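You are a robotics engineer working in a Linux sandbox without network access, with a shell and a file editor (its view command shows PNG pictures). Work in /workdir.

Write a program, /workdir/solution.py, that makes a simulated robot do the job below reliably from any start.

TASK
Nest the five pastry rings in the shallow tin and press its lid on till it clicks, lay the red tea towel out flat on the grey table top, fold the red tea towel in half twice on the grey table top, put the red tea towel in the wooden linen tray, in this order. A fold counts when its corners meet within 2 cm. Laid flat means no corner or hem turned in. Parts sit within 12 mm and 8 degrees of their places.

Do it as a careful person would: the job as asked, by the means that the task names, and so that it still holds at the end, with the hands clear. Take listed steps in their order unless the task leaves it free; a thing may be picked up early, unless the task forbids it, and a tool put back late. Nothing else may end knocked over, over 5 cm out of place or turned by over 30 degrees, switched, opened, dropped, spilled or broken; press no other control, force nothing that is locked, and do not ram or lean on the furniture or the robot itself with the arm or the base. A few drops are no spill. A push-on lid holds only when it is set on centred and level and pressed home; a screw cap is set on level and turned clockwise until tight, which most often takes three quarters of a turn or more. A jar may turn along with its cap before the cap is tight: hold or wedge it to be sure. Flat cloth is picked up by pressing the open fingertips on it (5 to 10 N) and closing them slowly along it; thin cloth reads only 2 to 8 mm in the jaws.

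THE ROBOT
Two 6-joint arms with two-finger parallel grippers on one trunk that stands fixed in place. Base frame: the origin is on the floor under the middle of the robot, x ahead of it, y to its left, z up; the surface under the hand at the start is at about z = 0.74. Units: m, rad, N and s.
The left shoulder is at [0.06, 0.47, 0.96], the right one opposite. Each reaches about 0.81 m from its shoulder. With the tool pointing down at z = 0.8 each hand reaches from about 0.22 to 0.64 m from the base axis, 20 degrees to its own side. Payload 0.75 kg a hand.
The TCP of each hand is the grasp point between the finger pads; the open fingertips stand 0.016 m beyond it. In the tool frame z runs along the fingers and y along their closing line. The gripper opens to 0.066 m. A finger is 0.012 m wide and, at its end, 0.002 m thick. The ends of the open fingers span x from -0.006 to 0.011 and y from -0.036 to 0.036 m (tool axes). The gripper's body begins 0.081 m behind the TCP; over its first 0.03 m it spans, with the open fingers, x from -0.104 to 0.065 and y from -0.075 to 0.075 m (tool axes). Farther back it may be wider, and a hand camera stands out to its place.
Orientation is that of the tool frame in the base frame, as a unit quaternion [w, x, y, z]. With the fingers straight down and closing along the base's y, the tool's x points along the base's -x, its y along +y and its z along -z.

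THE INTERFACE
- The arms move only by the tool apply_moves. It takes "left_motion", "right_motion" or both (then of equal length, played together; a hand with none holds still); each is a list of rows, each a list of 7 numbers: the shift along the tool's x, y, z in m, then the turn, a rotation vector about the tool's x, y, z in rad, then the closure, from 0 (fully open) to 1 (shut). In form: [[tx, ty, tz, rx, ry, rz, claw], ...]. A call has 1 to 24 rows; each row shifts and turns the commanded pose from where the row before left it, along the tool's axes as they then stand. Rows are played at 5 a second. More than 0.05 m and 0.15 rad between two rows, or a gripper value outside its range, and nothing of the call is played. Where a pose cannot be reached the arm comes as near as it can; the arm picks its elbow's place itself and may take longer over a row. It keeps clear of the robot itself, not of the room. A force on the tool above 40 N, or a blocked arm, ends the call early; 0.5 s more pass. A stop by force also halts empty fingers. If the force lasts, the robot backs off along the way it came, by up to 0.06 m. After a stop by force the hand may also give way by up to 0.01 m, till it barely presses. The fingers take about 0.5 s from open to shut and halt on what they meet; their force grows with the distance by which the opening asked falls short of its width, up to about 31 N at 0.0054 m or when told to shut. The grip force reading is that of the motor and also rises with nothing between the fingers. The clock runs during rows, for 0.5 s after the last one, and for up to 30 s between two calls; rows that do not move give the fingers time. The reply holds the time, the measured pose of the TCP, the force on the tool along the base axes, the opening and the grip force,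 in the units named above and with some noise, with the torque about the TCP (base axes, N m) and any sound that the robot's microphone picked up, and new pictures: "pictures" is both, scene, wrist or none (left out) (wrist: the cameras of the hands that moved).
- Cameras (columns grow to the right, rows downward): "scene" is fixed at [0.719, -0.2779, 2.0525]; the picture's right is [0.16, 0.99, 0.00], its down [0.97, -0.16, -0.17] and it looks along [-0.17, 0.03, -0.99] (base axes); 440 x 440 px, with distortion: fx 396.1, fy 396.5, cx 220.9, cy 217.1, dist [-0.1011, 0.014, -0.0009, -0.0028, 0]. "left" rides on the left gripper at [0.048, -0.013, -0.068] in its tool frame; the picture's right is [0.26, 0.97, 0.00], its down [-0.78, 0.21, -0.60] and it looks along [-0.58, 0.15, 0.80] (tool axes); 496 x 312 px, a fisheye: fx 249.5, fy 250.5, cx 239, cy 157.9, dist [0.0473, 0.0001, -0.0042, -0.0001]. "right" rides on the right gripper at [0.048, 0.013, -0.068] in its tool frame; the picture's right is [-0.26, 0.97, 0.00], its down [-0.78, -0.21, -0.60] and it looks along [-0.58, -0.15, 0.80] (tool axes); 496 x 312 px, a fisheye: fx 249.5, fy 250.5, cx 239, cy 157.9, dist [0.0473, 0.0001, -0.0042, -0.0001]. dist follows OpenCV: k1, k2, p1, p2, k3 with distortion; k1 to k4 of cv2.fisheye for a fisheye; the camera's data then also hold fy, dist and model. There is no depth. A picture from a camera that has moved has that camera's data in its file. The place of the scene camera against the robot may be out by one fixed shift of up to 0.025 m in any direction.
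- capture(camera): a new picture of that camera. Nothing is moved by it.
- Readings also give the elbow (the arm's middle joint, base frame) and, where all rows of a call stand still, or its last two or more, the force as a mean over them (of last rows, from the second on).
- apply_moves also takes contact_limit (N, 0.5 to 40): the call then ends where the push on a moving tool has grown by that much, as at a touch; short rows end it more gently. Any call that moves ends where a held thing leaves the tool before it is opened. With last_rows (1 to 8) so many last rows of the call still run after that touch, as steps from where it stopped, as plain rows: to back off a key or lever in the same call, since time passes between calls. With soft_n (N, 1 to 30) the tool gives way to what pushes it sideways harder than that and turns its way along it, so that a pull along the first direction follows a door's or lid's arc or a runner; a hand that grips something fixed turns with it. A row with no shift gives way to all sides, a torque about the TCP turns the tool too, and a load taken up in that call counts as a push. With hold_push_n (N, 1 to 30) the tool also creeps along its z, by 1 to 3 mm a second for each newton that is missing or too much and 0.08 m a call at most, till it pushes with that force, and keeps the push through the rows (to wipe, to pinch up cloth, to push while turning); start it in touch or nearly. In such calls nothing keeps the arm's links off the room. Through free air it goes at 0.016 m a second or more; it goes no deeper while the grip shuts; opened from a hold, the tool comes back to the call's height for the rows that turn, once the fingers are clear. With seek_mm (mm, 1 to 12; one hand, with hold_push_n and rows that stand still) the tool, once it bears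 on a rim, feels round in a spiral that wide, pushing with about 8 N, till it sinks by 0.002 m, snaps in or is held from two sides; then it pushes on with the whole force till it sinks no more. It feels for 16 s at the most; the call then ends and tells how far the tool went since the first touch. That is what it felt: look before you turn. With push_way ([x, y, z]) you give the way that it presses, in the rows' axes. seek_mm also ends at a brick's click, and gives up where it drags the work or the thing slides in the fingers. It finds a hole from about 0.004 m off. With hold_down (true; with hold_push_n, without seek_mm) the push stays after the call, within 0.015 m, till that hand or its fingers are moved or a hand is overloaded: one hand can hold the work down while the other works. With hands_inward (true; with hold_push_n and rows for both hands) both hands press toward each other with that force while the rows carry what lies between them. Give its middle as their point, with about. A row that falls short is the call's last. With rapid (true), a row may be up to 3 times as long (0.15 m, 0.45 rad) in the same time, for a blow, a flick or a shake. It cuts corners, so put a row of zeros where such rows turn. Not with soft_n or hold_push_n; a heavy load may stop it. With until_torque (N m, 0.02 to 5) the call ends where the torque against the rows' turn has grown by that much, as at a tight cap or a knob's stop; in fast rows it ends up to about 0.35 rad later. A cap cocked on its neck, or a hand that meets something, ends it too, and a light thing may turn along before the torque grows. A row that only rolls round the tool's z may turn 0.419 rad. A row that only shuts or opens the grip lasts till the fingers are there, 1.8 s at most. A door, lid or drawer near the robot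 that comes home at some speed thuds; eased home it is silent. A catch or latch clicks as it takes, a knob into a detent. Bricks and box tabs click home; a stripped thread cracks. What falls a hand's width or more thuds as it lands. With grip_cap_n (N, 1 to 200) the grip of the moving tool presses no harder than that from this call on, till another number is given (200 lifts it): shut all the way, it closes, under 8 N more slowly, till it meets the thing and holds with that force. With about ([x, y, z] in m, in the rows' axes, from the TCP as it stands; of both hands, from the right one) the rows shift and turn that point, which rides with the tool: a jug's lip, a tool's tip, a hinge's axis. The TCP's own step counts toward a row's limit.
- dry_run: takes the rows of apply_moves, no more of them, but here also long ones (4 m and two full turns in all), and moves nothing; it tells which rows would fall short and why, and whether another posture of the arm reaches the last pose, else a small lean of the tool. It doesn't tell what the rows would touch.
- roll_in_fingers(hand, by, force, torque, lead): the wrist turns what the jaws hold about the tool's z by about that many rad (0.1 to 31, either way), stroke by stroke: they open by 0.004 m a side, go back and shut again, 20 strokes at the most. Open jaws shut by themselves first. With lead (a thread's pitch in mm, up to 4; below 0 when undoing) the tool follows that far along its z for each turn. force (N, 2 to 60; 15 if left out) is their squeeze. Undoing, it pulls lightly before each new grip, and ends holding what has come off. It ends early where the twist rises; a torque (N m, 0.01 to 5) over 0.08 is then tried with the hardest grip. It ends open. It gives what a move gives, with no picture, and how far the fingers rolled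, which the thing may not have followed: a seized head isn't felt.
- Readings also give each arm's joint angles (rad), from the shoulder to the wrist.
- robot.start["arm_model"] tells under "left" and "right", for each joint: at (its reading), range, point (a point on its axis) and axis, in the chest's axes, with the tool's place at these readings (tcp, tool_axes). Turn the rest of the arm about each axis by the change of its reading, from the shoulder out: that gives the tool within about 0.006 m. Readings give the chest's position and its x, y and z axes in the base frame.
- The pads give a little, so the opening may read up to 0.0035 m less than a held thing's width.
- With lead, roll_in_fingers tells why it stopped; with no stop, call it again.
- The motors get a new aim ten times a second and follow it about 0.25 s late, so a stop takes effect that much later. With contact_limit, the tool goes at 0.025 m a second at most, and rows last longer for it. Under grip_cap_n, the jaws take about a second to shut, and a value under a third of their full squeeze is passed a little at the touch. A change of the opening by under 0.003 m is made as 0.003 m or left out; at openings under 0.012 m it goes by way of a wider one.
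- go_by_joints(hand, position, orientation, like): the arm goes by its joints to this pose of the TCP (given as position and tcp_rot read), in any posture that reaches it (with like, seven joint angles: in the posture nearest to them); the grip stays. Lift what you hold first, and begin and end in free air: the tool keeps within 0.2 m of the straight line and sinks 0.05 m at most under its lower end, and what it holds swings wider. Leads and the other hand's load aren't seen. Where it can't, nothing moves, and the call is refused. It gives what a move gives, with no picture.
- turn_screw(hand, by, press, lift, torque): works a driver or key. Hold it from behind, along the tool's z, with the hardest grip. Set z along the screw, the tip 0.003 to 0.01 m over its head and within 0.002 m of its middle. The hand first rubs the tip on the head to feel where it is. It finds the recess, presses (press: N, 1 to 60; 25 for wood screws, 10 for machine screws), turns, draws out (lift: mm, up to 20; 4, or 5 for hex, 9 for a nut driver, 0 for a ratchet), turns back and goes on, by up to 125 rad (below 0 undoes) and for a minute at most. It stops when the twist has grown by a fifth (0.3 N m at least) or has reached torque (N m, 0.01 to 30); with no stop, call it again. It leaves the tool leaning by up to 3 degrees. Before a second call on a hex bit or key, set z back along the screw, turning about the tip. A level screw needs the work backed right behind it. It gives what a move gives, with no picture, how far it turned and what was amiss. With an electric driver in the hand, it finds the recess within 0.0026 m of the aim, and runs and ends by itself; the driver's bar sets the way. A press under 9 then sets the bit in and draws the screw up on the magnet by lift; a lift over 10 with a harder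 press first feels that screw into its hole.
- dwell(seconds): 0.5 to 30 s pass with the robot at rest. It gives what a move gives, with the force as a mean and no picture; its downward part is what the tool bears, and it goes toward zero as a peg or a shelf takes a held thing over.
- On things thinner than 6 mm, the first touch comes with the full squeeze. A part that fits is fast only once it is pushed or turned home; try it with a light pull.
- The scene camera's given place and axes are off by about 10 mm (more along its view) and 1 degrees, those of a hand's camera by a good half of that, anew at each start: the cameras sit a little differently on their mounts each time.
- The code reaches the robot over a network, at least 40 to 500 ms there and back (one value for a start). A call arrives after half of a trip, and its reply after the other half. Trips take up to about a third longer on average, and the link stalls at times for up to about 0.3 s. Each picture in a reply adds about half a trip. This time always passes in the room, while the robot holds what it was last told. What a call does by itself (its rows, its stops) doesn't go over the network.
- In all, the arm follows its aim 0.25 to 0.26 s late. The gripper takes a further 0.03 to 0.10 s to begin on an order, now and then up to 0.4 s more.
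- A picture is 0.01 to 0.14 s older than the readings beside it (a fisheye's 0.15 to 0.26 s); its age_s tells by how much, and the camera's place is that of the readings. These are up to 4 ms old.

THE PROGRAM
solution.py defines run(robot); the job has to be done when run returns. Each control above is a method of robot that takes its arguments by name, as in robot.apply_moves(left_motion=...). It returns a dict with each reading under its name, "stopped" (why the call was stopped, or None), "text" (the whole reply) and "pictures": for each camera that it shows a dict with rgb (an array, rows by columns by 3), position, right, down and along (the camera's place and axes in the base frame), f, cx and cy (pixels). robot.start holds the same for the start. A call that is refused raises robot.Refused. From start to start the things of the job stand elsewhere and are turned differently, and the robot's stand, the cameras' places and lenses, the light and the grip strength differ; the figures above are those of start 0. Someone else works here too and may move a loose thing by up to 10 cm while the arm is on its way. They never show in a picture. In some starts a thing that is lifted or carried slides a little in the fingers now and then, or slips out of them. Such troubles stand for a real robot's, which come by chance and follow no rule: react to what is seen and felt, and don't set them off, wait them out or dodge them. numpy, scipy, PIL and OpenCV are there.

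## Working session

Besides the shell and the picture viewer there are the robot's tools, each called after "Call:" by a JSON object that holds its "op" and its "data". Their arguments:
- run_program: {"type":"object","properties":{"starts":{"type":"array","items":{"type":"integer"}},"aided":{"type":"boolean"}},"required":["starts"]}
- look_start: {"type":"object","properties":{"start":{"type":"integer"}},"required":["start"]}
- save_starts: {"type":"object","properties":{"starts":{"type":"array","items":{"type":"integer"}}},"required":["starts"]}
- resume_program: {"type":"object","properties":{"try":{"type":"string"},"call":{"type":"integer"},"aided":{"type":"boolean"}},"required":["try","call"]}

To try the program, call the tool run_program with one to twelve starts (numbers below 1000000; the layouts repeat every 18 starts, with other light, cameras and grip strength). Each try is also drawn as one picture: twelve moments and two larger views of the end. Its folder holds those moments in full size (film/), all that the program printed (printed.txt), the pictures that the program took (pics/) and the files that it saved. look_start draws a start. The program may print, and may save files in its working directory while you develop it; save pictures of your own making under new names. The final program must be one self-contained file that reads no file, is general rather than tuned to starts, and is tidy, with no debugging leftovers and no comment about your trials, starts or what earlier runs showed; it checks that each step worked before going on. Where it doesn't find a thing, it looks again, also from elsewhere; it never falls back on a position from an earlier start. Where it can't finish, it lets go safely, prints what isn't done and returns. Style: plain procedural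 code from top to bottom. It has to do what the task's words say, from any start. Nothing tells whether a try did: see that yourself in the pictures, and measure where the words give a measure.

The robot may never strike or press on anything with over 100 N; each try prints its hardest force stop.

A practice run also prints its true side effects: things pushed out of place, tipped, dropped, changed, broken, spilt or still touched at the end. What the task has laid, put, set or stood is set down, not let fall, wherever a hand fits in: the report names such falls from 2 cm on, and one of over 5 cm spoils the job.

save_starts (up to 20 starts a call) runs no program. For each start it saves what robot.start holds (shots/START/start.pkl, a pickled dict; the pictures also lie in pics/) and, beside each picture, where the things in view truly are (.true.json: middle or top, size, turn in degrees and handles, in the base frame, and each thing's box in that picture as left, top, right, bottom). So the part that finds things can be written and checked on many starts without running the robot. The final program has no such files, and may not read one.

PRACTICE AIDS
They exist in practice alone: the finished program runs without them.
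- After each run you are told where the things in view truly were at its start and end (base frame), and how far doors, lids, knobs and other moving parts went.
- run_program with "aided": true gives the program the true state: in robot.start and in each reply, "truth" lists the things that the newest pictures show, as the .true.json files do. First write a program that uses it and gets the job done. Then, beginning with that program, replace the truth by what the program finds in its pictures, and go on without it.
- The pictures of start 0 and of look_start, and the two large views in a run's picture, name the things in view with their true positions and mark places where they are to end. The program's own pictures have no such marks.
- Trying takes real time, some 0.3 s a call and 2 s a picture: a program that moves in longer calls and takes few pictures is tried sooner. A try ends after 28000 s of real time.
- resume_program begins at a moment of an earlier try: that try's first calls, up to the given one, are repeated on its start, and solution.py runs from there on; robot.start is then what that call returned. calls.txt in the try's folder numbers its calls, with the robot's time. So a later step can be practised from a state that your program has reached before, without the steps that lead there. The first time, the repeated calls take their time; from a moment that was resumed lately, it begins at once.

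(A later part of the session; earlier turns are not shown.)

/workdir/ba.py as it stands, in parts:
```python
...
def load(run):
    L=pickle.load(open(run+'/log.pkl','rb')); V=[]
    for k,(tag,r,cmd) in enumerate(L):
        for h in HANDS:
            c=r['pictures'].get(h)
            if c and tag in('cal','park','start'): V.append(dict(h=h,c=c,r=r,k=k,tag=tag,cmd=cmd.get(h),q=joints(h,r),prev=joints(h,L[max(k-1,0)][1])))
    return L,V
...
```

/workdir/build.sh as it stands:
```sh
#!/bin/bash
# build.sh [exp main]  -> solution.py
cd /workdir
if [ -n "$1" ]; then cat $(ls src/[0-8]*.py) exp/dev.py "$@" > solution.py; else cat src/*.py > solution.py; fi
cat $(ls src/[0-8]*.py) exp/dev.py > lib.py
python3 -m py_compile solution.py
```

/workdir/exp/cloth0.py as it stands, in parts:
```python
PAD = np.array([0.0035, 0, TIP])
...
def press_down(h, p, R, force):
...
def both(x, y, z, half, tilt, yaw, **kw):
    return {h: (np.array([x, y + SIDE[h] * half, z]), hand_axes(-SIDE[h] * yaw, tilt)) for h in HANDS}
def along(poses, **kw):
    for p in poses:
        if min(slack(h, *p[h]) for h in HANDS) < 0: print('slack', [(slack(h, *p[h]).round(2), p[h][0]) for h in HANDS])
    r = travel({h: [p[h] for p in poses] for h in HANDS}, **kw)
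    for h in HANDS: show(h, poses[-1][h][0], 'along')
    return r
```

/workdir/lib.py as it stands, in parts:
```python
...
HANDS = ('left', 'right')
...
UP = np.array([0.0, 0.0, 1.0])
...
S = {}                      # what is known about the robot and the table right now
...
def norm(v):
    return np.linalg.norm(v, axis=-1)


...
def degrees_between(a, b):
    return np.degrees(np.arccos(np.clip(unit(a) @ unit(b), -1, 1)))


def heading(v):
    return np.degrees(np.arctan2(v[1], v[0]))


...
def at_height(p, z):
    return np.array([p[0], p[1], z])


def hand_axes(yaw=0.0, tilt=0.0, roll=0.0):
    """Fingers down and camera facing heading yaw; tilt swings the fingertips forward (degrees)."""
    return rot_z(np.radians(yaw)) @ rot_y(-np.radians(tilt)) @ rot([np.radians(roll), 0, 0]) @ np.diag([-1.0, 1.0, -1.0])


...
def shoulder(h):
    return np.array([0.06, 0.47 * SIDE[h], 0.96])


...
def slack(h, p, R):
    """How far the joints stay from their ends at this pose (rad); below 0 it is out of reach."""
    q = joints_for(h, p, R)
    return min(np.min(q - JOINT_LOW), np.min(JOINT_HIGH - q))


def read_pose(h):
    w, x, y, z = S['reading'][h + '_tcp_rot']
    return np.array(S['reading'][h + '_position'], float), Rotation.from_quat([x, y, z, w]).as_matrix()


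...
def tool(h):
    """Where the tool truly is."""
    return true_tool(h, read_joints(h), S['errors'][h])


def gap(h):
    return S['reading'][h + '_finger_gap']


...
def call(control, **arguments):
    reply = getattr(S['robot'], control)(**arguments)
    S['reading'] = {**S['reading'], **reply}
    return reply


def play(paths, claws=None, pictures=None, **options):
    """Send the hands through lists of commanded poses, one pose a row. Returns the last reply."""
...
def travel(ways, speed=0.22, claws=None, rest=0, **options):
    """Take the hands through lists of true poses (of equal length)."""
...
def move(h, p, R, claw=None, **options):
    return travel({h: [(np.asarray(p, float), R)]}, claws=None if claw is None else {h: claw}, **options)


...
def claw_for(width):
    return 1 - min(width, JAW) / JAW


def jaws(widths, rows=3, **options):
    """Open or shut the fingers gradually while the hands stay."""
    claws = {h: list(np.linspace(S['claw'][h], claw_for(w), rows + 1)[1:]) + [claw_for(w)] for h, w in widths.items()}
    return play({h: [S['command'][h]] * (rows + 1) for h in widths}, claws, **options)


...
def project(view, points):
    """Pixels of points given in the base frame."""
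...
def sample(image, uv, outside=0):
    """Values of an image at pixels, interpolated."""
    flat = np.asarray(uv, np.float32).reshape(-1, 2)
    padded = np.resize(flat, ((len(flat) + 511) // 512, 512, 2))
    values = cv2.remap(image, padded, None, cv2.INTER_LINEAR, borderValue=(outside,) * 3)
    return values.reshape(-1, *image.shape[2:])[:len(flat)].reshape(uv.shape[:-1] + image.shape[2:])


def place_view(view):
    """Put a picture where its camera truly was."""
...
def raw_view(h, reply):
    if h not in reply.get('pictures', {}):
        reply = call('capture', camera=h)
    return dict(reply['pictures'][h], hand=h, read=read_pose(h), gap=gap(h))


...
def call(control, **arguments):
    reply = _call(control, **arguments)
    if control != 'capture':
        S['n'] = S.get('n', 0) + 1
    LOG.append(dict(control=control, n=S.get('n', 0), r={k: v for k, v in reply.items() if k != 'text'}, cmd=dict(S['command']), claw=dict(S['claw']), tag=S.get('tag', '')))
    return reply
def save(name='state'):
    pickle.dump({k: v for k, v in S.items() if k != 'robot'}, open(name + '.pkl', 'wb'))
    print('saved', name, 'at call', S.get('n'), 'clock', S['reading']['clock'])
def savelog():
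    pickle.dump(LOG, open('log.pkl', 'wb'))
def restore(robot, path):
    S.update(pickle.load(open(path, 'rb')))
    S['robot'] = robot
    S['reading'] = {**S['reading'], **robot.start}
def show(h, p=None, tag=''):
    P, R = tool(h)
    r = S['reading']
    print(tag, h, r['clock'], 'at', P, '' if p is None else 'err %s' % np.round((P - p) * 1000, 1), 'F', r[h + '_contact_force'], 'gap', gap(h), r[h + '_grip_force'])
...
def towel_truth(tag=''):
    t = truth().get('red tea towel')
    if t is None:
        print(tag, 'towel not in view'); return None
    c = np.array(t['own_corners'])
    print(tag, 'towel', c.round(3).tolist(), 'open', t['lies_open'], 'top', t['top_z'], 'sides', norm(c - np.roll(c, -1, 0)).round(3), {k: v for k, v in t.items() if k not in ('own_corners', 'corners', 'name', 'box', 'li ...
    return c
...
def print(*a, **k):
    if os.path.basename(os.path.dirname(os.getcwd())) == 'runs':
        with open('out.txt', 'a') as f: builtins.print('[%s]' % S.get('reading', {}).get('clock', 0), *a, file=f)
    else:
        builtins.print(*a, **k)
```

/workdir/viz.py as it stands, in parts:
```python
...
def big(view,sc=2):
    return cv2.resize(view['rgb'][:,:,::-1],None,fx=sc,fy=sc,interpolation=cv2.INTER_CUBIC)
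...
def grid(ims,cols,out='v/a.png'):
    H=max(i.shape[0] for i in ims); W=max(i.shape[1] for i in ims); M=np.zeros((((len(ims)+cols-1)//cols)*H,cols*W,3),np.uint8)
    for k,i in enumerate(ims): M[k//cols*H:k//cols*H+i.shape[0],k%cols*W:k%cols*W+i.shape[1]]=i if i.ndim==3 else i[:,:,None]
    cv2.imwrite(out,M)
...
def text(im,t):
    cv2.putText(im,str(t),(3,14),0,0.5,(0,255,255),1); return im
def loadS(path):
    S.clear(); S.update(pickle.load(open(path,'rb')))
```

View /workdir/v/a.png

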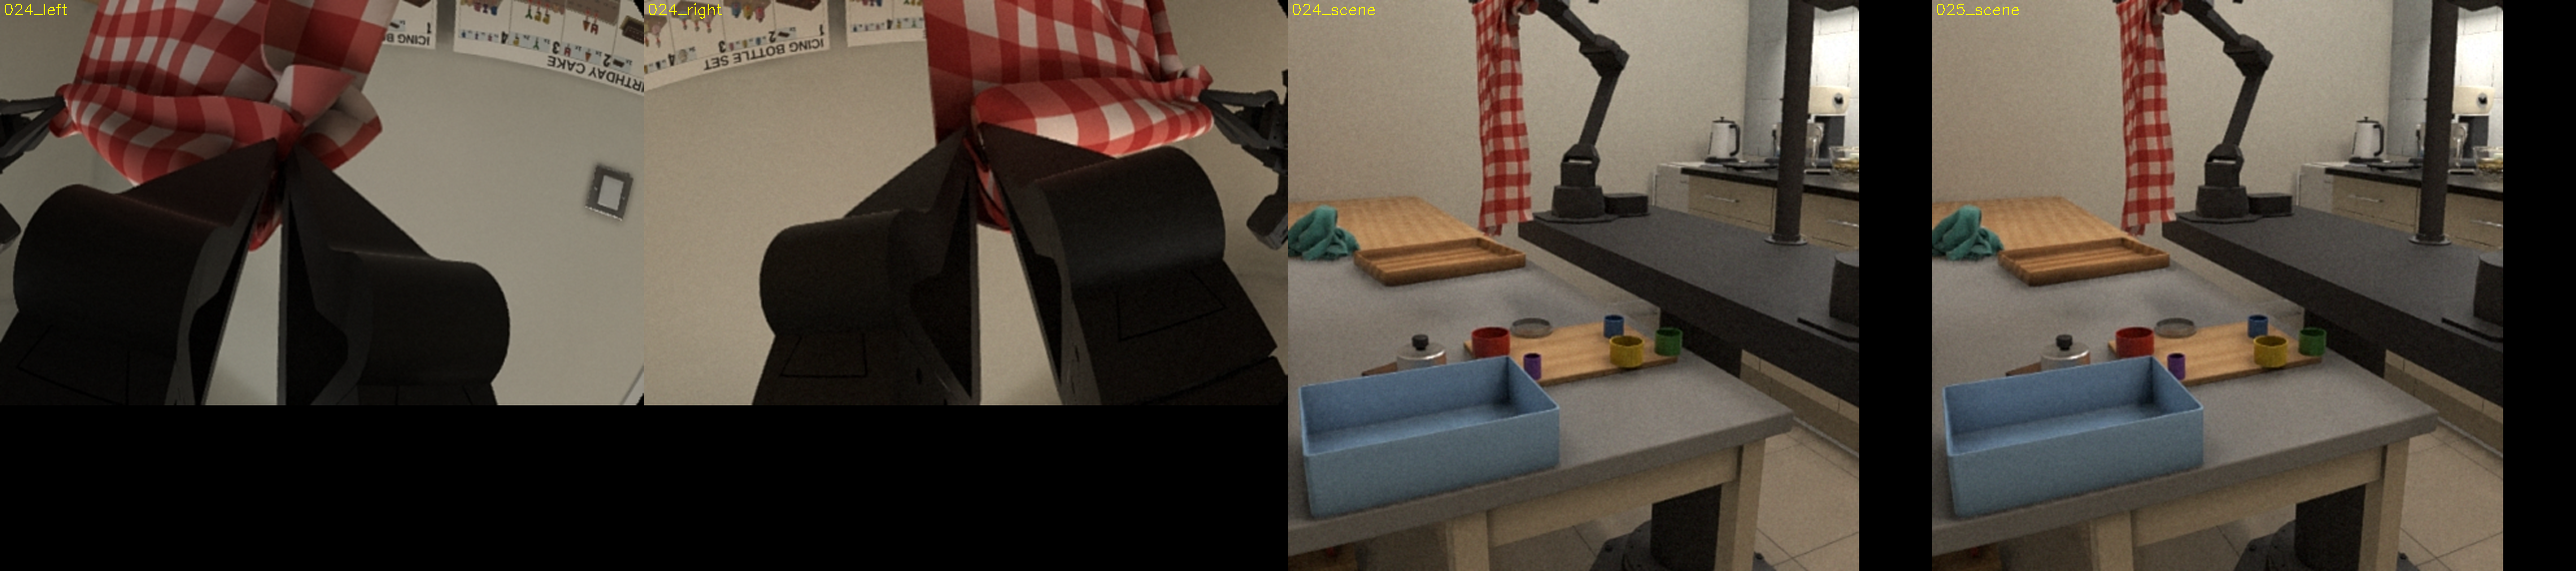

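```bash
cd /workdir && cat >> exp/cloth0.py <<'E'
def topdown(views, z=0.742, px=0.001):
    x, y = np.meshgrid(np.arange(0.76, 0.14, -px), np.arange(0.2, -0.42, -px), indexing='ij')
    P = np.stack([x, y, 0 * x + z], -1)
    best = np.zeros(x.shape); out = np.zeros(x.shape + (3,), np.uint8)
    for v in views:
        uv = project(v, P)
        free = sample(1 - cv2.dilate(S['fingers'][v['hand']], np.ones((9, 9), np.uint8)), uv)
        d = P - v['place']; w = free * (-d[..., 2]) / norm(d) ** 3
        m = w > best; out[m] = sample(v['rgb'], uv)[m]; best = np.maximum(best, w)
    return out
def overview(name):
    vs = []
    for L, Rr in (((0.36, 0.12, 1.05, -50, -15), (0.30, -0.2, 1.03, 0, -25)), ((0.42, 0.14, 1.05, -30, 5), (0.52, -0.17, 1.02, 20, -5))):
        r = travel({'left': [(np.array(L[:3]), hand_axes(*L[3:]))], 'right': [(np.array(Rr[:3]), hand_axes(*Rr[3:]))]}, claws={h: 0 for h in HANDS}, rest=1, pictures='wrist')
        vs += [place_view(raw_view(h, r)) for h in HANDS]
    cv2.imwrite(name + '.png', topdown(vs)[:, :, ::-1])
    S[name] = vs
def lay(y, half, xend, hang=0.43):
    path = [both(0.25, y, 0.74 + hang + 0.06, half, 45, 55), both(0.205, y, 0.74 + hang + 0.03, half, 40, 60)]
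    along(path, rest=3)
    path = []
    for t in np.linspace(0, 1, 7)[1:]:
        x = 0.205 + (xend - 0.205) * t; z = 0.765 + (hang + 0.005) * (1 - t)
        p = both(x, y, z, half, 40, 0)
        for h in HANDS:
            az = heading(p[h][0] - shoulder(h))
            tilt = 40 if h == 'left' else 25
            while slack(h, p[h][0], hand_axes(az, tilt)) < 0.0 and tilt < 60: tilt += 2
            p[h] = (p[h][0], hand_axes(az, tilt))
        path.append(p)
    print('tilts', [degrees_between(path[-1][h][1][:, 2], -UP) for h in HANDS])
    along(path, speed=0.15, pictures='both')
    towel_truth('laid')
    jaws({h: 0.06 for h in HANDS}, rows=1, pictures='wrist')
    towel_truth('open')
    along([{h: (path[-1][h][0] + [-0.02, 0, 0.1], path[-1][h][1]) for h in HANDS}], speed=0.1)
    towel_truth('clear')
E
cat > exp/e8.py <<'E'
def run(robot):
    restore(robot, '/workdir/runs/010_start7/state.pkl')
    lay(-0.12, 0.14, 0.63, 0.40)
    overview('top')
    save(); savelog()
E
./build.sh exp/cloth0.py exp/e8.py
```

```text
(no output)
```

Call:
{"op": "resume_program", "data": {"try": "010_start7", "call": 20, "aided": true}}

```text
start 7: the program ran to its end; ended at 73 s after 9 calls; force stops 0; side effects: none; picture: runs/011_start7/film.png
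truly, at the start (base frame, m): shallow tin middle [0.401, 0.094, 0.759], turned -3.0 degrees; purple pastry ring middle [0.465, 0.269, 0.767], turned 14.0 degrees; blue pastry ring middle [0.29, 0.167, 0.767], turned -96.0 degrees; green pastry ring middle [0.25, 0.262, 0.767], turned -18.0 degrees; yellow pastry ring middle [0.323, 0.269, 0.767], turned -131.0 degrees; red pastry ring middle [0.487, 0.156, 0.767], turned 73.0 degrees; deep tin lid middle [0.595, 0.187, 0.775], turned 37.0 degrees; red tea towel middle [0.437, -0.121, 0.757], its own corners [[0.315, -0.047, 0.77], [0.35, -0.241, 0.741], [0.578, -0.209, 0.755], [0.561, -0.054, 0.741]], 25% lying open; grey table top top [0.598, -0.123, 0.74], turned -90.0 degrees; linen tray top [0.422, -0.475, 0.746], turned -81.0 degrees; pastry board middle [0.378, 0.187, 0.746], turned -90.0 degrees; wooden coaster middle [0.614, 0.172, 0.744], turned -68.0 degrees; wooden linen tray middle [0.422, -0.475, 0.757], turned -81.0 degrees; blue washing tub middle [0.632, 0.391, 0.772], turned -90.0 degrees
truly, at the end (base frame, m): shallow tin middle [0.401, 0.094, 0.759], turned -3.0 degrees; purple pastry ring middle [0.465, 0.269, 0.767], turned 14.0 degrees; blue pastry ring middle [0.29, 0.167, 0.767], turned -96.0 degrees; green pastry ring middle [0.25, 0.262, 0.767], turned -18.0 degrees; yellow pastry ring middle [0.323, 0.269, 0.767], turned -131.0 degrees; red pastry ring middle [0.487, 0.156, 0.767], turned 73.0 degrees; deep tin lid middle [0.595, 0.187, 0.775], turned 37.0 degrees; red tea towel middle [0.506, -0.093, 0.747], its own corners [[0.607, 0.025, 0.744], [0.611, -0.283, 0.742], [0.235, -0.18, 0.741], [0.377, 0.045, 0.741]], 63% lying open; grey table top top [0.598, -0.123, 0.74],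 turned -90.0 degrees; linen tray top [0.422, -0.475, 0.746], turned -81.0 degrees; pastry board middle [0.378, 0.187, 0.746], turned -90.0 degrees; wooden coaster middle [0.614, 0.172, 0.744], turned -68.0 degrees; wooden linen tray middle [0.422, -0.475, 0.757], turned -81.0 degrees; blue washing tub middle [0.632, 0.391, 0.772], turned -90.0 degrees
```

```bash
cd /workdir && d=$(ls -d runs/* | tail -1); echo $d; cut -c1-200 $d/out.txt; tail -1 $d/calls.txt; cp $d/top.png v/a.png
```

```text
runs/011_start7
[52.6] along left 52.6 at [0.1997 0.0215 1.1657] err [-5.3  1.5 -4.3] F [3.2, -10.9, 4.7] gap 0.0031 25.1
[52.6] along right 52.6 at [ 0.2023 -0.2607  1.1669] err [-2.7 -0.7 -3.1] F [5.2, 3.1, 5.0] gap 0.0029 4.0
[52.6] tilts [np.float64(59.999999999999986), np.float64(25.000000000000004)]
[52.6] slack [(np.float64(-0.26), array([0.63 , 0.02 , 0.765])), (np.float64(0.31), array([ 0.63 , -0.26 ,  0.765]))]
[58.1] along left 58.1 at [0.6261 0.0174 0.7683] err [-3.9 -2.6  3.3] F [-8.8, 6.2, 11.2] gap 0.0031 25.2
[58.1] along right 58.1 at [ 0.6286 -0.2574  0.766 ] err [-1.4  2.6  1. ] F [-12.7, -3.7, 5.0] gap 0.0029 3.7
[58.1] laid towel [[0.61, 0.02, 0.742], [0.609, -0.271, 0.75], [0.235, -0.179, 0.741], [0.377, 0.045, 0.741]] open 0.61 top 0.786 sides [0.291 0.385 0.265 0.234] {}
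[61.0] open towel [[0.609, 0.015, 0.743], [0.603, -0.271, 0.741], [0.235, -0.179, 0.741], [0.377, 0.045, 0.741]] open 0.61 top 0.784 sides [0.286 0.379 0.265 0.234] {}
[61.0] slack [(np.float64(-0.24), array([0.61 , 0.02 , 0.865])), (np.float64(0.52), array([ 0.61 , -0.26 ,  0.865]))]
[64.8] along left 64.8 at [0.6072 0.0191 0.8642] err [-2.8 -0.9 -0.8] F [6.7, -9.0, -5.2] gap 0.0605 0.2
[64.8] along right 64.8 at [ 0.6065 -0.2592  0.8648] err [-3.5  0.8 -0.2] F [9.5, 1.8, -3.1] gap 0.0601 0.2
[64.8] clear towel [[0.607, 0.025, 0.744], [0.611, -0.283, 0.742], [0.235, -0.18, 0.741], [0.377, 0.045, 0.741]] open 0.63 top 0.788 sides [0.308 0.39  0.266 0.231] {}
[72.1] a move fell short: out of reach
[72.1] saved state at call 21 clock 72.1
29 72.1 s apply_moves
```

View /workdir/v/a.png

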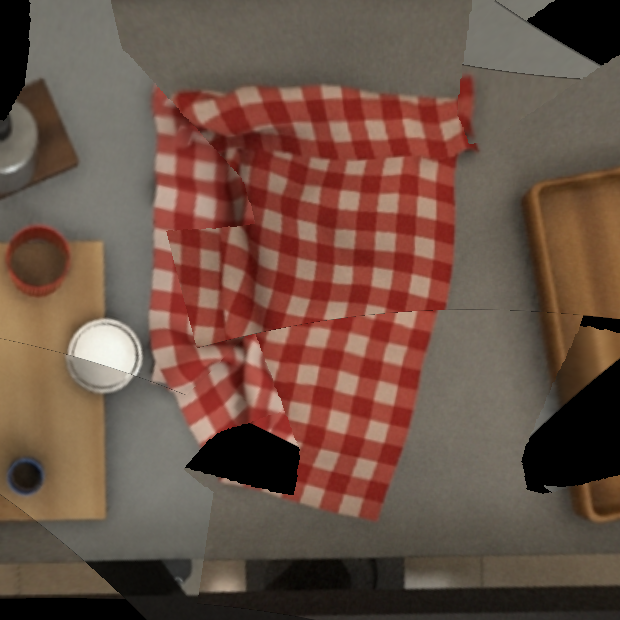

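```bash
cd /workdir
cat > exp/e9.py <<'E'
def run(robot):
    restore(robot, '/workdir/runs/011_start7/state.pkl')
    S['pics'] = []
    h = 'right'
    p, R = read_pose(h); x, y, z, w = Rotation.from_matrix(R).as_quat()
    call('go_by_joints', hand=h, position=p.tolist(), orientation=[w, x, y, z]); S['command'][h] = (p, R)
    move('left', [0.3, 0.3, 1.0], hand_axes(-20, 0))
    edge = lambda x: np.interp(x, [0.24, 0.45, 0.55], [-0.178, -0.24, -0.255])
    for x, width, inside, force, steps in ((0.30, 0.04, 0.025, 6, (0.03, 0.02, 0.0)), (0.36, 0.04, 0.025, 3, (0.0,)), (0.42, 0.03, 0.018, 3, (0.015, 0.0)), (0.48, 0.04, 0.032, 6, (0.0,))):
        R = hand_axes(-15, 0)
        tcp = np.array([x, edge(x) + inside - width / 2, 0.744]) - R @ PAD
        move(h, tcp + 0.06 * UP, R, claw_for(width))
        aim = press_down(h, tcp, R, force)
        show(h, tcp, '--- press')
        S['pics'].append(raw_view(h, {}))
        for w in steps + (0.0,):
            r = play({h: [S['command'][h]]}, {h: [claw_for(w)]})
            print(w, gap(h), r['right_grip_force'], r['right_contact_force'])
        S['pics'].append(raw_view(h, {}))
        r = move(h, at_height(tcp, tool(h)[0][2] + 0.03), R, speed=0.08, pictures='wrist')
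        S['pics'].append(raw_view(h, r))
        show(h, tcp, 'lifted')
        move(h, tcp + 0.006 * UP, R, speed=0.08)
        jaws({h: 0.05}, rows=1)
        r = move(h, tcp + 0.05 * UP, R, speed=0.1, pictures='wrist')
        S['pics'].append(raw_view(h, r))
    save(); savelog()
E
./build.sh exp/cloth0.py exp/e9.py
cat > pics.py <<'E'
from viz import *
import sys,glob
d=sorted(glob.glob('runs/*'))[-1] if len(sys.argv)<3 else sys.argv[2]
loadS(d+'/state.pkl')
ims=[text(cv2.resize(v['rgb'][0:220,100:420,::-1],None,fx=0.75,fy=0.75,interpolation=cv2.INTER_AREA),f"{k} gap {v['gap']*1000:.1f}") for k,v in enumerate(S['pics'])]
grid(ims,int(sys.argv[1]))
E
cat > last.sh <<'E'
#!/bin/bash
cd /workdir; n=$(ls runs | tail -1 | cut -c1-3); for d in runs/${n}_*; do echo "== $d $(tail -1 $d/calls.txt)"; cut -c1-${1:-200} $d/out.txt; done
E
chmod +x last.sh
```

```text
(no output)
```

Call:
{"op": "resume_program", "data": {"try": "011_start7", "call": 29, "aided": true}}

```text
start 7: the program ran to its end; ended at 158 s after 47 calls; force stops 0; side effects: none; picture: runs/012_start7/film.png
truly, at the start (base frame, m): shallow tin middle [0.401, 0.094, 0.759], turned -3.0 degrees; purple pastry ring middle [0.465, 0.269, 0.767], turned 14.0 degrees; blue pastry ring middle [0.29, 0.167, 0.767], turned -96.0 degrees; green pastry ring middle [0.25, 0.262, 0.767], turned -18.0 degrees; yellow pastry ring middle [0.323, 0.269, 0.767], turned -131.0 degrees; red pastry ring middle [0.487, 0.156, 0.767], turned 73.0 degrees; deep tin lid middle [0.595, 0.187, 0.775], turned 37.0 degrees; red tea towel middle [0.437, -0.121, 0.757], its own corners [[0.315, -0.047, 0.77], [0.35, -0.241, 0.741], [0.578, -0.209, 0.755], [0.561, -0.054, 0.741]], 25% lying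 open; grey table top top [0.598, -0.123, 0.74], turned -90.0 degrees; linen tray top [0.422, -0.475, 0.746], turned -81.0 degrees; pastry board middle [0.378, 0.187, 0.746], turned -90.0 degrees; wooden coaster middle [0.614, 0.172, 0.744], turned -68.0 degrees; wooden linen tray middle [0.422, -0.475, 0.757], turned -81.0 degrees; blue washing tub middle [0.632, 0.391, 0.772], turned -90.0 degrees
truly, at the end (base frame, m): shallow tin middle [0.401, 0.094, 0.759], turned -3.0 degrees; purple pastry ring middle [0.465, 0.269, 0.767], turned 14.0 degrees; blue pastry ring middle [0.29, 0.167, 0.767], turned -96.0 degrees; green pastry ring middle [0.25, 0.262, 0.767], turned -18.0 degrees; yellow pastry ring middle [0.323, 0.269, 0.767], turned -131.0 degrees; red pastry ring middle [0.487, 0.156, 0.767], turned 73.0 degrees; deep tin lid middle [0.595, 0.187, 0.775], turned 37.0 degrees; red tea towel middle [0.502, -0.106, 0.746], its own corners [[0.6, 0.021, 0.754], [0.594, -0.302, 0.743], [0.234, -0.201, 0.741], [0.374, 0.044, 0.741]], 67% lying open; grey table top top [0.598, -0.123, 0.74], turned -90.0 degrees; linen tray top [0.422, -0.475, 0.746], turned -81.0 degrees; wooden linen tray middle [0.422, -0.475, 0.757], turned -81.0 degrees; pastry board middle [0.378, 0.187, 0.746], turned -90.0 degrees; icing leaflet middle [0.887, -0.353, 0.873], turned -90.0 degrees; blue washing tub middle [0.632, 0.391, 0.772], turned -90.0 degrees; wooden coaster middle [0.614, 0.172, 0.744], turned -68.0 degrees
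```

```bash
cd /workdir && ./last.sh; python3 pics.py 8
```

```text
== runs/012_start7 76 157.8 s apply_moves
[81.4] --- press right 81.4 at [ 0.3009 -0.1925  0.7603] err [-2.5 -0.9  0.3] F [-6.1, -6.2, 8.4] gap 0.0398 0.0
[83.2] 0.03 0.0299 0.2 [-3.4, -3.7, 5.7]
[84.3] 0.02 0.02 0.6 [-3.5, -4.1, 5.6]
[86.0] 0.0 0.0 19.4 [-4.0, -4.8, 5.8]
[87.1] 0.0 0.0 19.6 [-3.6, -3.2, 5.8]
[89.7] lifted right 89.7 at [ 0.3025 -0.1944  0.7874] err [-0.8 -2.8 27.4] F [-0.5, 0.8, -4.8] gap 0.0 19.5
[100.4] --- press right 100.4 at [ 0.3601 -0.2134  0.7609] err [-3.3 -4.1  0.9] F [-1.8, -2.6, 12.2] gap 0.0392 0.0
[102.3] 0.0 0.0 19.2 [-1.2, -1.4, 9.5]
[103.3] 0.0 0.0 19.0 [-1.2, -1.9, 11.5]
[106.0] lifted right 106.0 at [ 0.3603 -0.2122  0.7862] err [-3.1 -2.9 26.2] F [-1.7, -0.5, -5.1] gap 0.0 18.5
[116.4] --- press right 116.4 at [ 0.4238 -0.2283  0.7613] err [0.4 0.7 1.3] F [-0.7, -1.2, 6.5] gap 0.0295 0.0
[118.2] 0.015 0.0149 5.8 [-3.0, -2.0, 5.9]
[124.1] 0.0 0.0 0.8 [1.0, 0.6, 5.7]
[125.2] 0.0 0.0 1.0 [1.7, 1.3, 6.0]
[127.8] a move fell short: stopped in row 4 (right hand): the held thing left the tool; the commanded pose is now the measured one
[127.8] lifted right 127.8 at [ 0.4185 -0.2332  0.7828] err [-4.9 -4.1 22.8] F [-2.7, -1.2, 0.8] gap 0.0 0.0
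[141.1] --- press right 141.1 at [ 0.4884 -0.23    0.7611] err [5.  3.4 1.1] F [2.9, 0.4, 10.5] gap 0.0398 0.1
[147.6] 0.0 0.0032 7.2 [1.1, 0.7, 11.2]
[148.6] 0.0 0.0032 6.7 [1.2, 1.6, 10.4]
[151.4] lifted right 151.4 at [ 0.4816 -0.2356  0.7923] err [-1.7 -2.2 32.3] F [5.2, 3.4, -4.7] gap 0.0027 5.8
[157.8] saved state at call 60 clock 157.8
```

View /workdir/v/a.png

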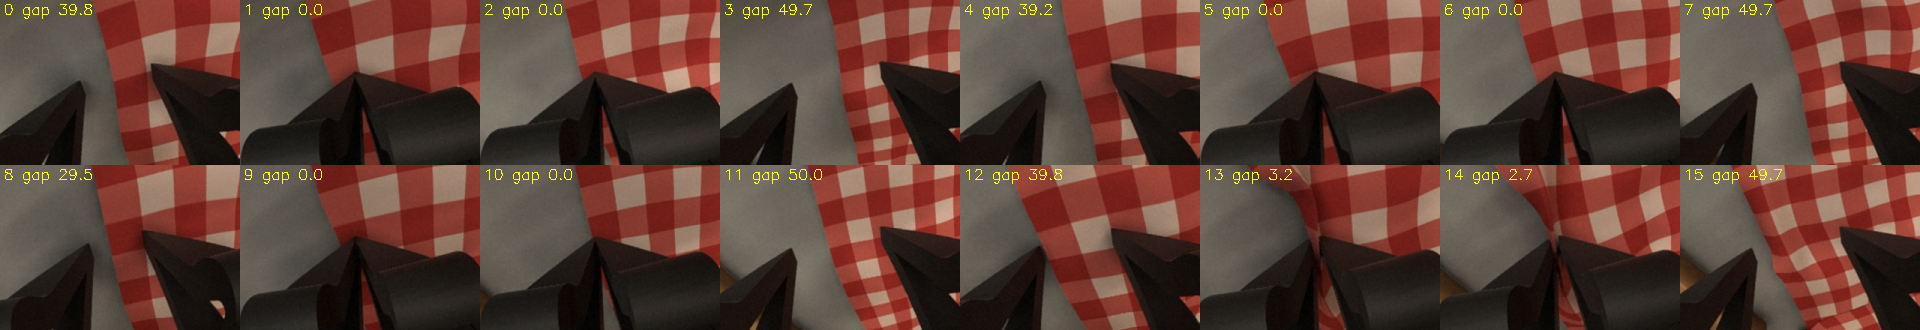

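```bash
cd /workdir && sed -n 62,76p runs/012_start7/calls.txt | tr '\n' ';'; python3 - <<'E'
import pickle
L=pickle.load(open('/workdir/runs/012_start7/log.pkl','rb'))
ks=set()
for e in L: ks|=set(e['r'])
print(ks)
for e in L:
    r=e['r']
    if 139<r['clock']<149 if 'clock' in r else 0: print({k:v for k,v in r.items() if k.startswith('right') or not k.startswith('left') and k not in('pictures','truth')})
E
```

```text
62 129.7 s apply_moves;63 131.6 s apply_moves;64 133.7 s apply_moves;65 135.6 s apply_moves;66 138.1 s apply_moves;67 139.6 s apply_moves;68 141.1 s apply_moves;69 141.5 s capture;70 147.6 s apply_moves;71 148.6 s apply_moves;72 149.0 s capture;73 151.4 s apply_moves;74 153.7 s apply_moves;75 155.7 s apply_moves;76 157.8 s apply_moves;{'right_mean force', 'left_elbow', 'right_joint angles', 'chest position', "right joints allow a turn about the tool's z of", 'left_ft_torque', 'left_tcp_rot', 'chest axes', 'right_tcp_rot', "left joints allow a turn about the tool's z of", 'pictures', 'stopped in row 4 (right hand)', 'taken', 'left_joint angles', 'clock', 'right_elbow', 'left_finger_gap', 'truth', 'stopped', 'left_contact_force', 'right_grip_force', 'right_contact_force', 'right_position', 'right_ft_torque', 'left_mean force', 'left_position', 'left_grip_force', 'right_finger_gap'}
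{'stopped': None, 'clock': 139.6, 'right_position': [0.4814, -0.2421, 0.7573], 'right_tcp_rot': [-0.015, 0.142, 0.99, -0.009], 'right_contact_force': [-8.4, -4.5, 5.8], 'right_ft_torque': [0.09, 0.11, -0.1], 'right_finger_gap': 0.04, 'right_grip_force': 0.0, 'right_joint angles': [0.496, 0.749, 0.0, 1.475, 0.003, 0.953, 0.778], 'right_elbow': [0.2782, -0.352, 1.139], "right joints allow a turn about the tool's z of": [2.269, -3.84], 'chest position': [-0.0, 0.0, 0.96], 'chest axes': [[1.0, 0.0, 0.0001], [0.0, 1.0, 0.0], [-0.0001, 0.0, 1.0]]}
{'stopped': None, 'clock': 141.1, 'right_position': [0.4833, -0.2406, 0.7572], 'right_tcp_rot': [-0.009, 0.143, 0.99, -0.006], 'right_contact_force': [2.9, 0.4, 10.5], 'right_ft_torque': [0.25, -0.04, 0.16], 'right_finger_gap': 0.0398, 'right_grip_force': 0.1, 'right_joint angles': [0.496, 0.749, 0.0, 1.477, 0.002, 0.939, 0.78], 'right_elbow': [0.2782, -0.352, 1.139], "right joints allow a turn about the tool's z of": [2.269, -3.84], 'chest position': [-0.0001, 0.0, 0.96], 'chest axes': [[1.0, 0.0, 0.0002], [0.0, 1.0, -0.0001], [-0.0002, 0.0001, 1.0]]}
{'stopped': None, 'clock': 147.6, 'right_position': [0.4825, -0.2384, 0.7572], 'right_tcp_rot': [-0.01, 0.146, 0.989, -0.003], 'right_contact_force': [1.1, 0.7, 11.2], 'right_mean force': [1.17, 1.22, 10.77], 'right_ft_torque': [0.13, -0.06, 0.0], 'right_finger_gap': 0.0032, 'right_grip_force': 7.2, 'right_joint angles': [0.497, 0.747, 0.0, 1.477, 0.01, 0.937, 0.785], 'right_elbow': [0.2782, -0.352, 1.139], "right joints allow a turn about the tool's z of": [2.269, -3.84], 'chest position': [-0.0, 0.0001, 0.96], 'chest axes': [[1.0, 0.0, 0.0002], [0.0, 1.0, -0.0001], [-0.0002, 0.0001, 1.0]]}
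{'stopped': None, 'clock': 148.6, 'right_position': [0.4825, -0.2384, 0.7572], 'right_tcp_rot': [-0.01, 0.146, 0.989, -0.003], 'right_contact_force': [1.2, 1.6, 10.4], 'right_mean force': [1.16, 1.15, 10.75], 'right_ft_torque': [0.14, -0.07, -0.01], 'right_finger_gap': 0.0032, 'right_grip_force': 6.7, 'right_joint angles': [0.497, 0.747, 0.0, 1.477, 0.01, 0.937, 0.785], 'right_elbow': [0.2782, -0.352, 1.139], "right joints allow a turn about the tool's z of": [2.269, -3.84], 'chest position': [-0.0, 0.0001, 0.96], 'chest axes': [[1.0, 0.0, 0.0002], [0.0, 1.0, -0.0001], [-0.0002, 0.0001, 1.0]]}
```

```bash
cd /workdir && cat > exp/e10.py <<'E'
def brief(r):
    return [l for l in r['text'].split('\n') if not l.startswith(('left', 'right', 'chest', 'clock'))], gap('right'), r['right_grip_force']
def run(robot):
    restore(robot, '/workdir/runs/012_start7/state.pkl')
    h = 'right'
    S['command'][h] = read_pose(h); S['claw'][h] = claw_for(0.04)
    Z = lambda c, dz=0.0: [[0, 0, dz, 0, 0, 0, c]]
    go = lambda tag, rows, **k: print(tag, brief(call('apply_moves', right_motion=rows, **k)))
    go('shut moving', Z(1, 0.001) + Z(1, -0.001))
    for k in range(6): print('dwell', brief(call('dwell', seconds=0.5)))
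    go('shut', Z(1))
    go('cap', Z(1), grip_cap_n=200)
    go('0.99', Z(0.99)); go('1', Z(1))
    go('cap25', Z(1), grip_cap_n=25)
    go('up', Z(1, -0.02))
    go('0.95', Z(0.95)); go('1', Z(1))
E
./build.sh exp/cloth0.py exp/e10.py
```

```text
(no output)
```

Call:
{"op": "resume_program", "data": {"try": "012_start7", "call": 69}}

```text
start 7: the program ran to its end; ended at 170 s after 15 calls; force stops 0; side effects: gingham is still touched; picture: runs/013_start7/film.png
truly, at the start (base frame, m): shallow tin middle [0.401, 0.094, 0.759], turned -3.0 degrees; purple pastry ring middle [0.465, 0.269, 0.767], turned 14.0 degrees; blue pastry ring middle [0.29, 0.167, 0.767], turned -96.0 degrees; green pastry ring middle [0.25, 0.262, 0.767], turned -18.0 degrees; yellow pastry ring middle [0.323, 0.269, 0.767], turned -131.0 degrees; red pastry ring middle [0.487, 0.156, 0.767], turned 73.0 degrees; deep tin lid middle [0.595, 0.187, 0.775], turned 37.0 degrees; red tea towel middle [0.437, -0.121, 0.757], its own corners [[0.315, -0.047, 0.77], [0.35, -0.241, 0.741], [0.578, -0.209, 0.755], [0.561, -0.054, 0.741]], 25% lying open; grey table top top [0.598, -0.123, 0.74], turned -90.0 degrees; linen tray top [0.422, -0.475, 0.746], turned -81.0 degrees; pastry board middle [0.378, 0.187, 0.746], turned -90.0 degrees; wooden coaster middle [0.614, 0.172, 0.744], turned -68.0 degrees; wooden linen tray middle [0.422, -0.475, 0.757], turned -81.0 degrees; blue washing tub middle [0.632, 0.391, 0.772], turned -90.0 degrees
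truly, at the end (base frame, m): shallow tin middle [0.401, 0.094, 0.759], turned -3.0 degrees; purple pastry ring middle [0.465, 0.269, 0.767], turned 14.0 degrees; blue pastry ring middle [0.29, 0.167, 0.767], turned -96.0 degrees; green pastry ring middle [0.25, 0.262, 0.767], turned -18.0 degrees; yellow pastry ring middle [0.323, 0.269, 0.767], turned -131.0 degrees; red pastry ring middle [0.487, 0.156, 0.767], turned 73.0 degrees; deep tin lid middle [0.595, 0.187, 0.775], turned 37.0 degrees; red tea towel middle [0.502, -0.103, 0.747], its own corners [[0.602, 0.024, 0.754], [0.597, -0.299, 0.743], [0.232, -0.195, 0.741], [0.376, 0.045, 0.741]], 65% lying open; grey table top top [0.598, -0.123, 0.74], turned -90.0 degrees; linen tray top [0.422, -0.475, 0.746], turned -81.0 degrees; wooden linen tray middle [0.422, -0.475, 0.757], turned -81.0 degrees; pastry board middle [0.378, 0.187, 0.746], turned -90.0 degrees; blue washing tub middle [0.632, 0.391, 0.772], turned -90.0 degrees; wooden coaster middle [0.614, 0.172, 0.744], turned -68.0 degrees; icing leaflet middle [0.887, -0.353, 0.873], turned -90.0 degrees
```

```bash
cd /workdir && ./last.sh 400
```

```text
== runs/013_start7 84 170.2 s apply_moves
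[143.0] shut moving ([], 0.0038, 7.8)
[144.4] dwell ([], 0.0036, 8.3)
[145.7] dwell ([], 0.0034, 7.4)
[147.1] dwell ([], 0.0032, 7.6)
[148.5] dwell ([], 0.0032, 7.1)
[149.9] dwell ([], 0.0032, 7.3)
[151.3] dwell ([], 0.0032, 7.1)
[152.4] shut ([], 0.0032, 7.0)
[153.5] cap ([], 0.0032, 7.4)
[159.3] 0.99 ([], 0.0032, 7.0)
[165.3] 1 ([], 0.0031, 7.2)
[166.4] cap25 ([], 0.0031, 6.7)
[167.4] up ([], 0.0027, 6.2)
[169.0] 0.95 ([], 0.0036, 0.3)
[170.2] 1 ([], 0.0023, 24.3)
```

```bash
cd /workdir
cat > t25.py <<'E'
from viz import *
exec(open('exp/cloth0.py').read())
loadS('runs/011_start7/state.pkl')
ims=[]
for v in S['top']: ims.append(big(v,2))
grid(ims,2)
E
python3 t25.py
```

```text
(no output)
```

View /workdir/v/a.png

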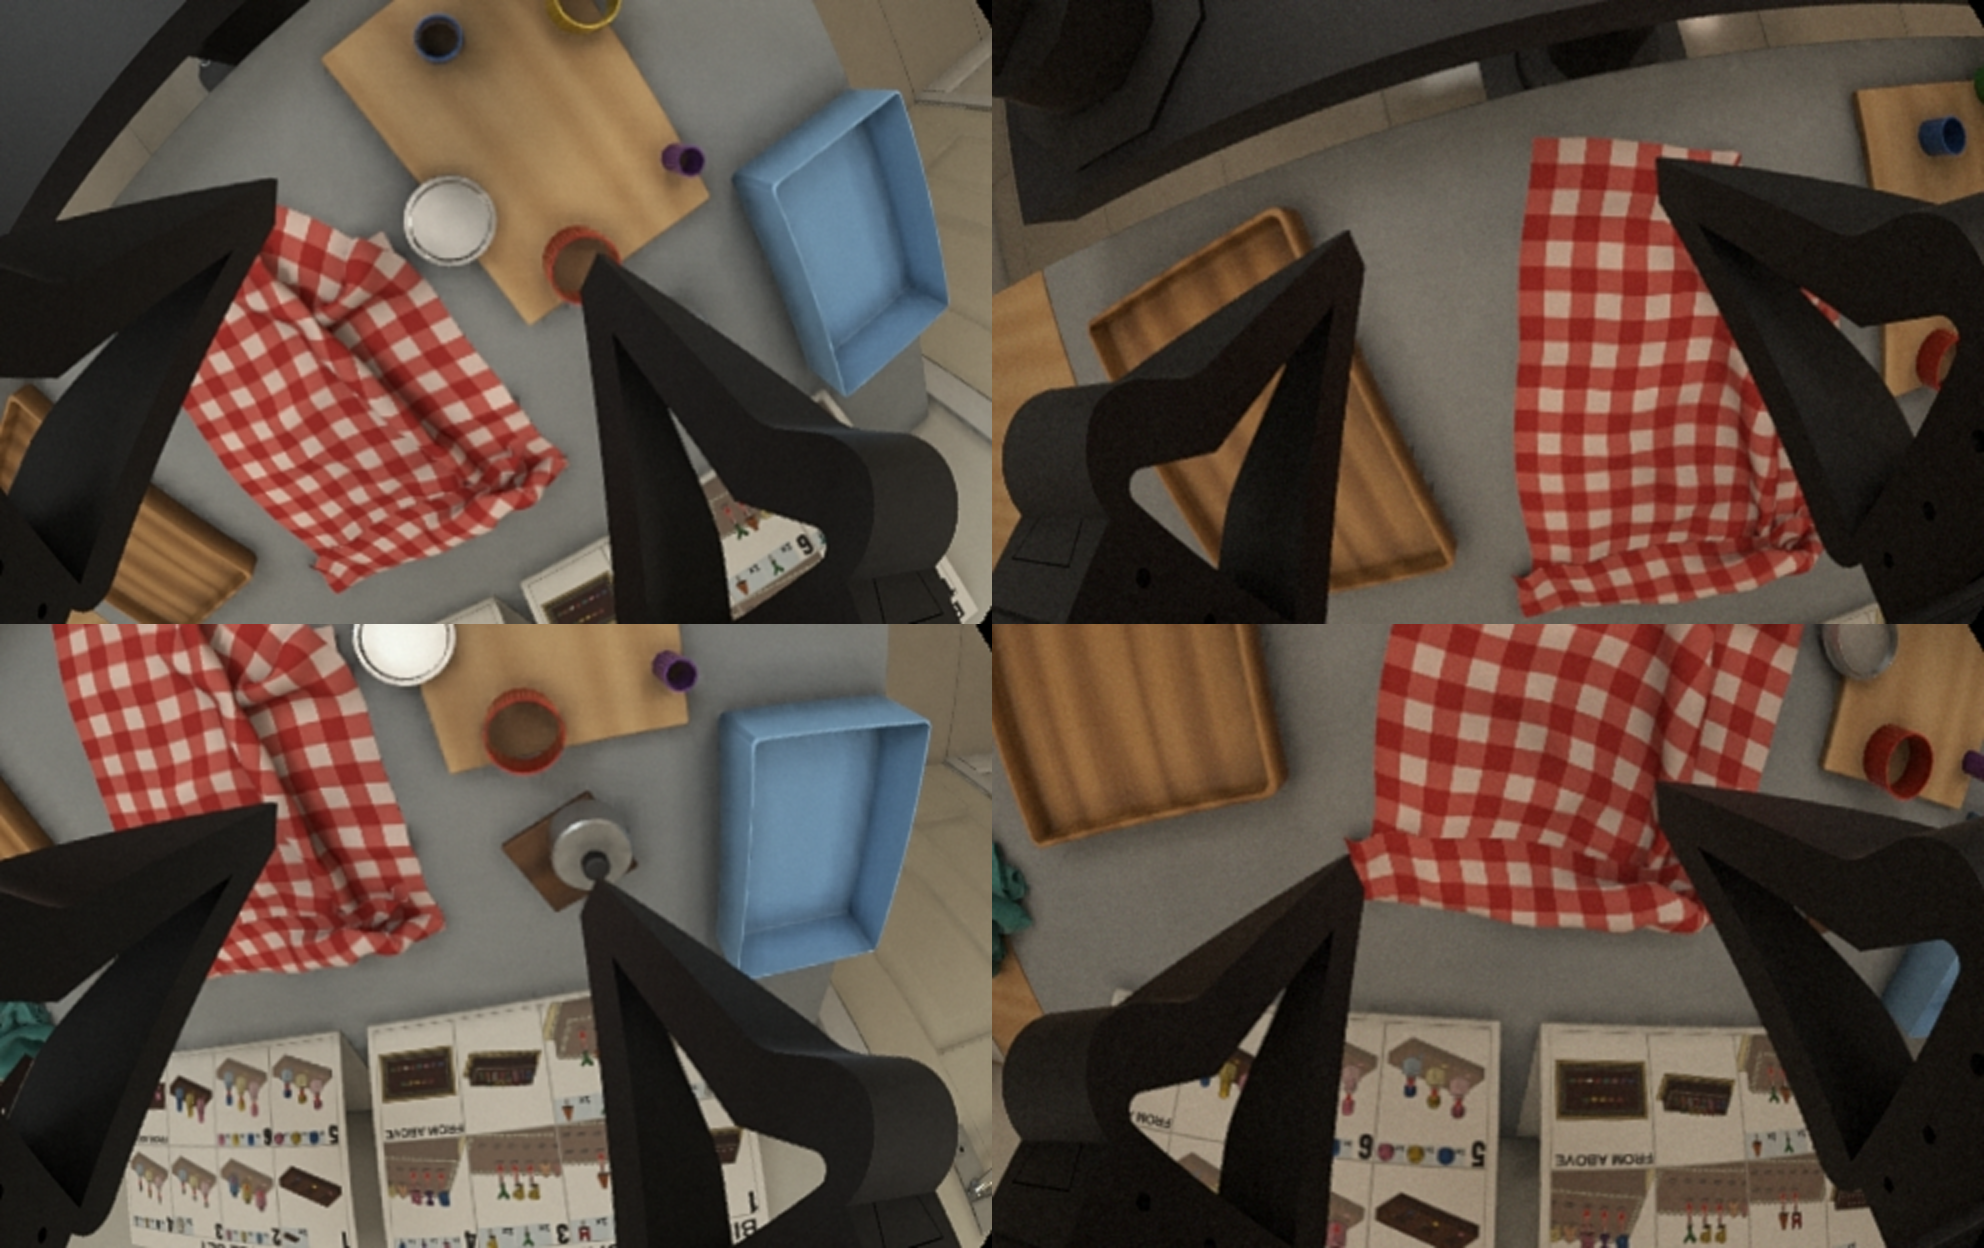

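```bash
cd /workdir && cat >> src/30_camera.py <<'E'


def tint(rgb):
    """Red and blue of each pixel against its green, as logarithms."""
    rgb = cv2.GaussianBlur(rgb.astype(np.float32), (0, 0), 0.7) + 6
    return np.log(rgb[..., [0, 2]] / rgb[..., 1:2])


def table_tint(views):
    """The tint of the grey table top: the commonest one near neutral."""
    tints = np.concatenate([tint(v['rgb'])[::4, ::4][v['rgb'][::4, ::4, 1] > 60] for v in views])
    middle = np.array([0.05, -0.05])
    for radius in (0.2, 0.15, 0.1, 0.07, 0.05, 0.05, 0.04, 0.04):
        middle = np.median(tints[norm(tints - middle) < radius], axis=0)
    return middle.astype(np.float32)
E
./build.sh exp/e10.py; cat > t26.py <<'E'
from viz import *
ims=[]
for st in range(0,36,3):
    d=pickle.load(open(f'shots/{st}/start.pkl','rb')); v=d['pictures']['right']
    g=table_tint([v]); t=tint(v['rgb'])-g
    s=t[...,0]+0.6*t[...,1]
    ims.append(text(v['rgb'][:,:,::-1].copy(),f'{st} {g}')); ims.append(cv2.applyColorMap(np.clip((s+0.1)/0.5*255,0,255).astype(np.uint8),cv2.COLORMAP_JET))
grid([cv2.resize(i,None,fx=.66,fy=.66,interpolation=cv2.INTER_AREA) for i in ims],6)
E
python3 t26.py
```

```text
(no output)
```

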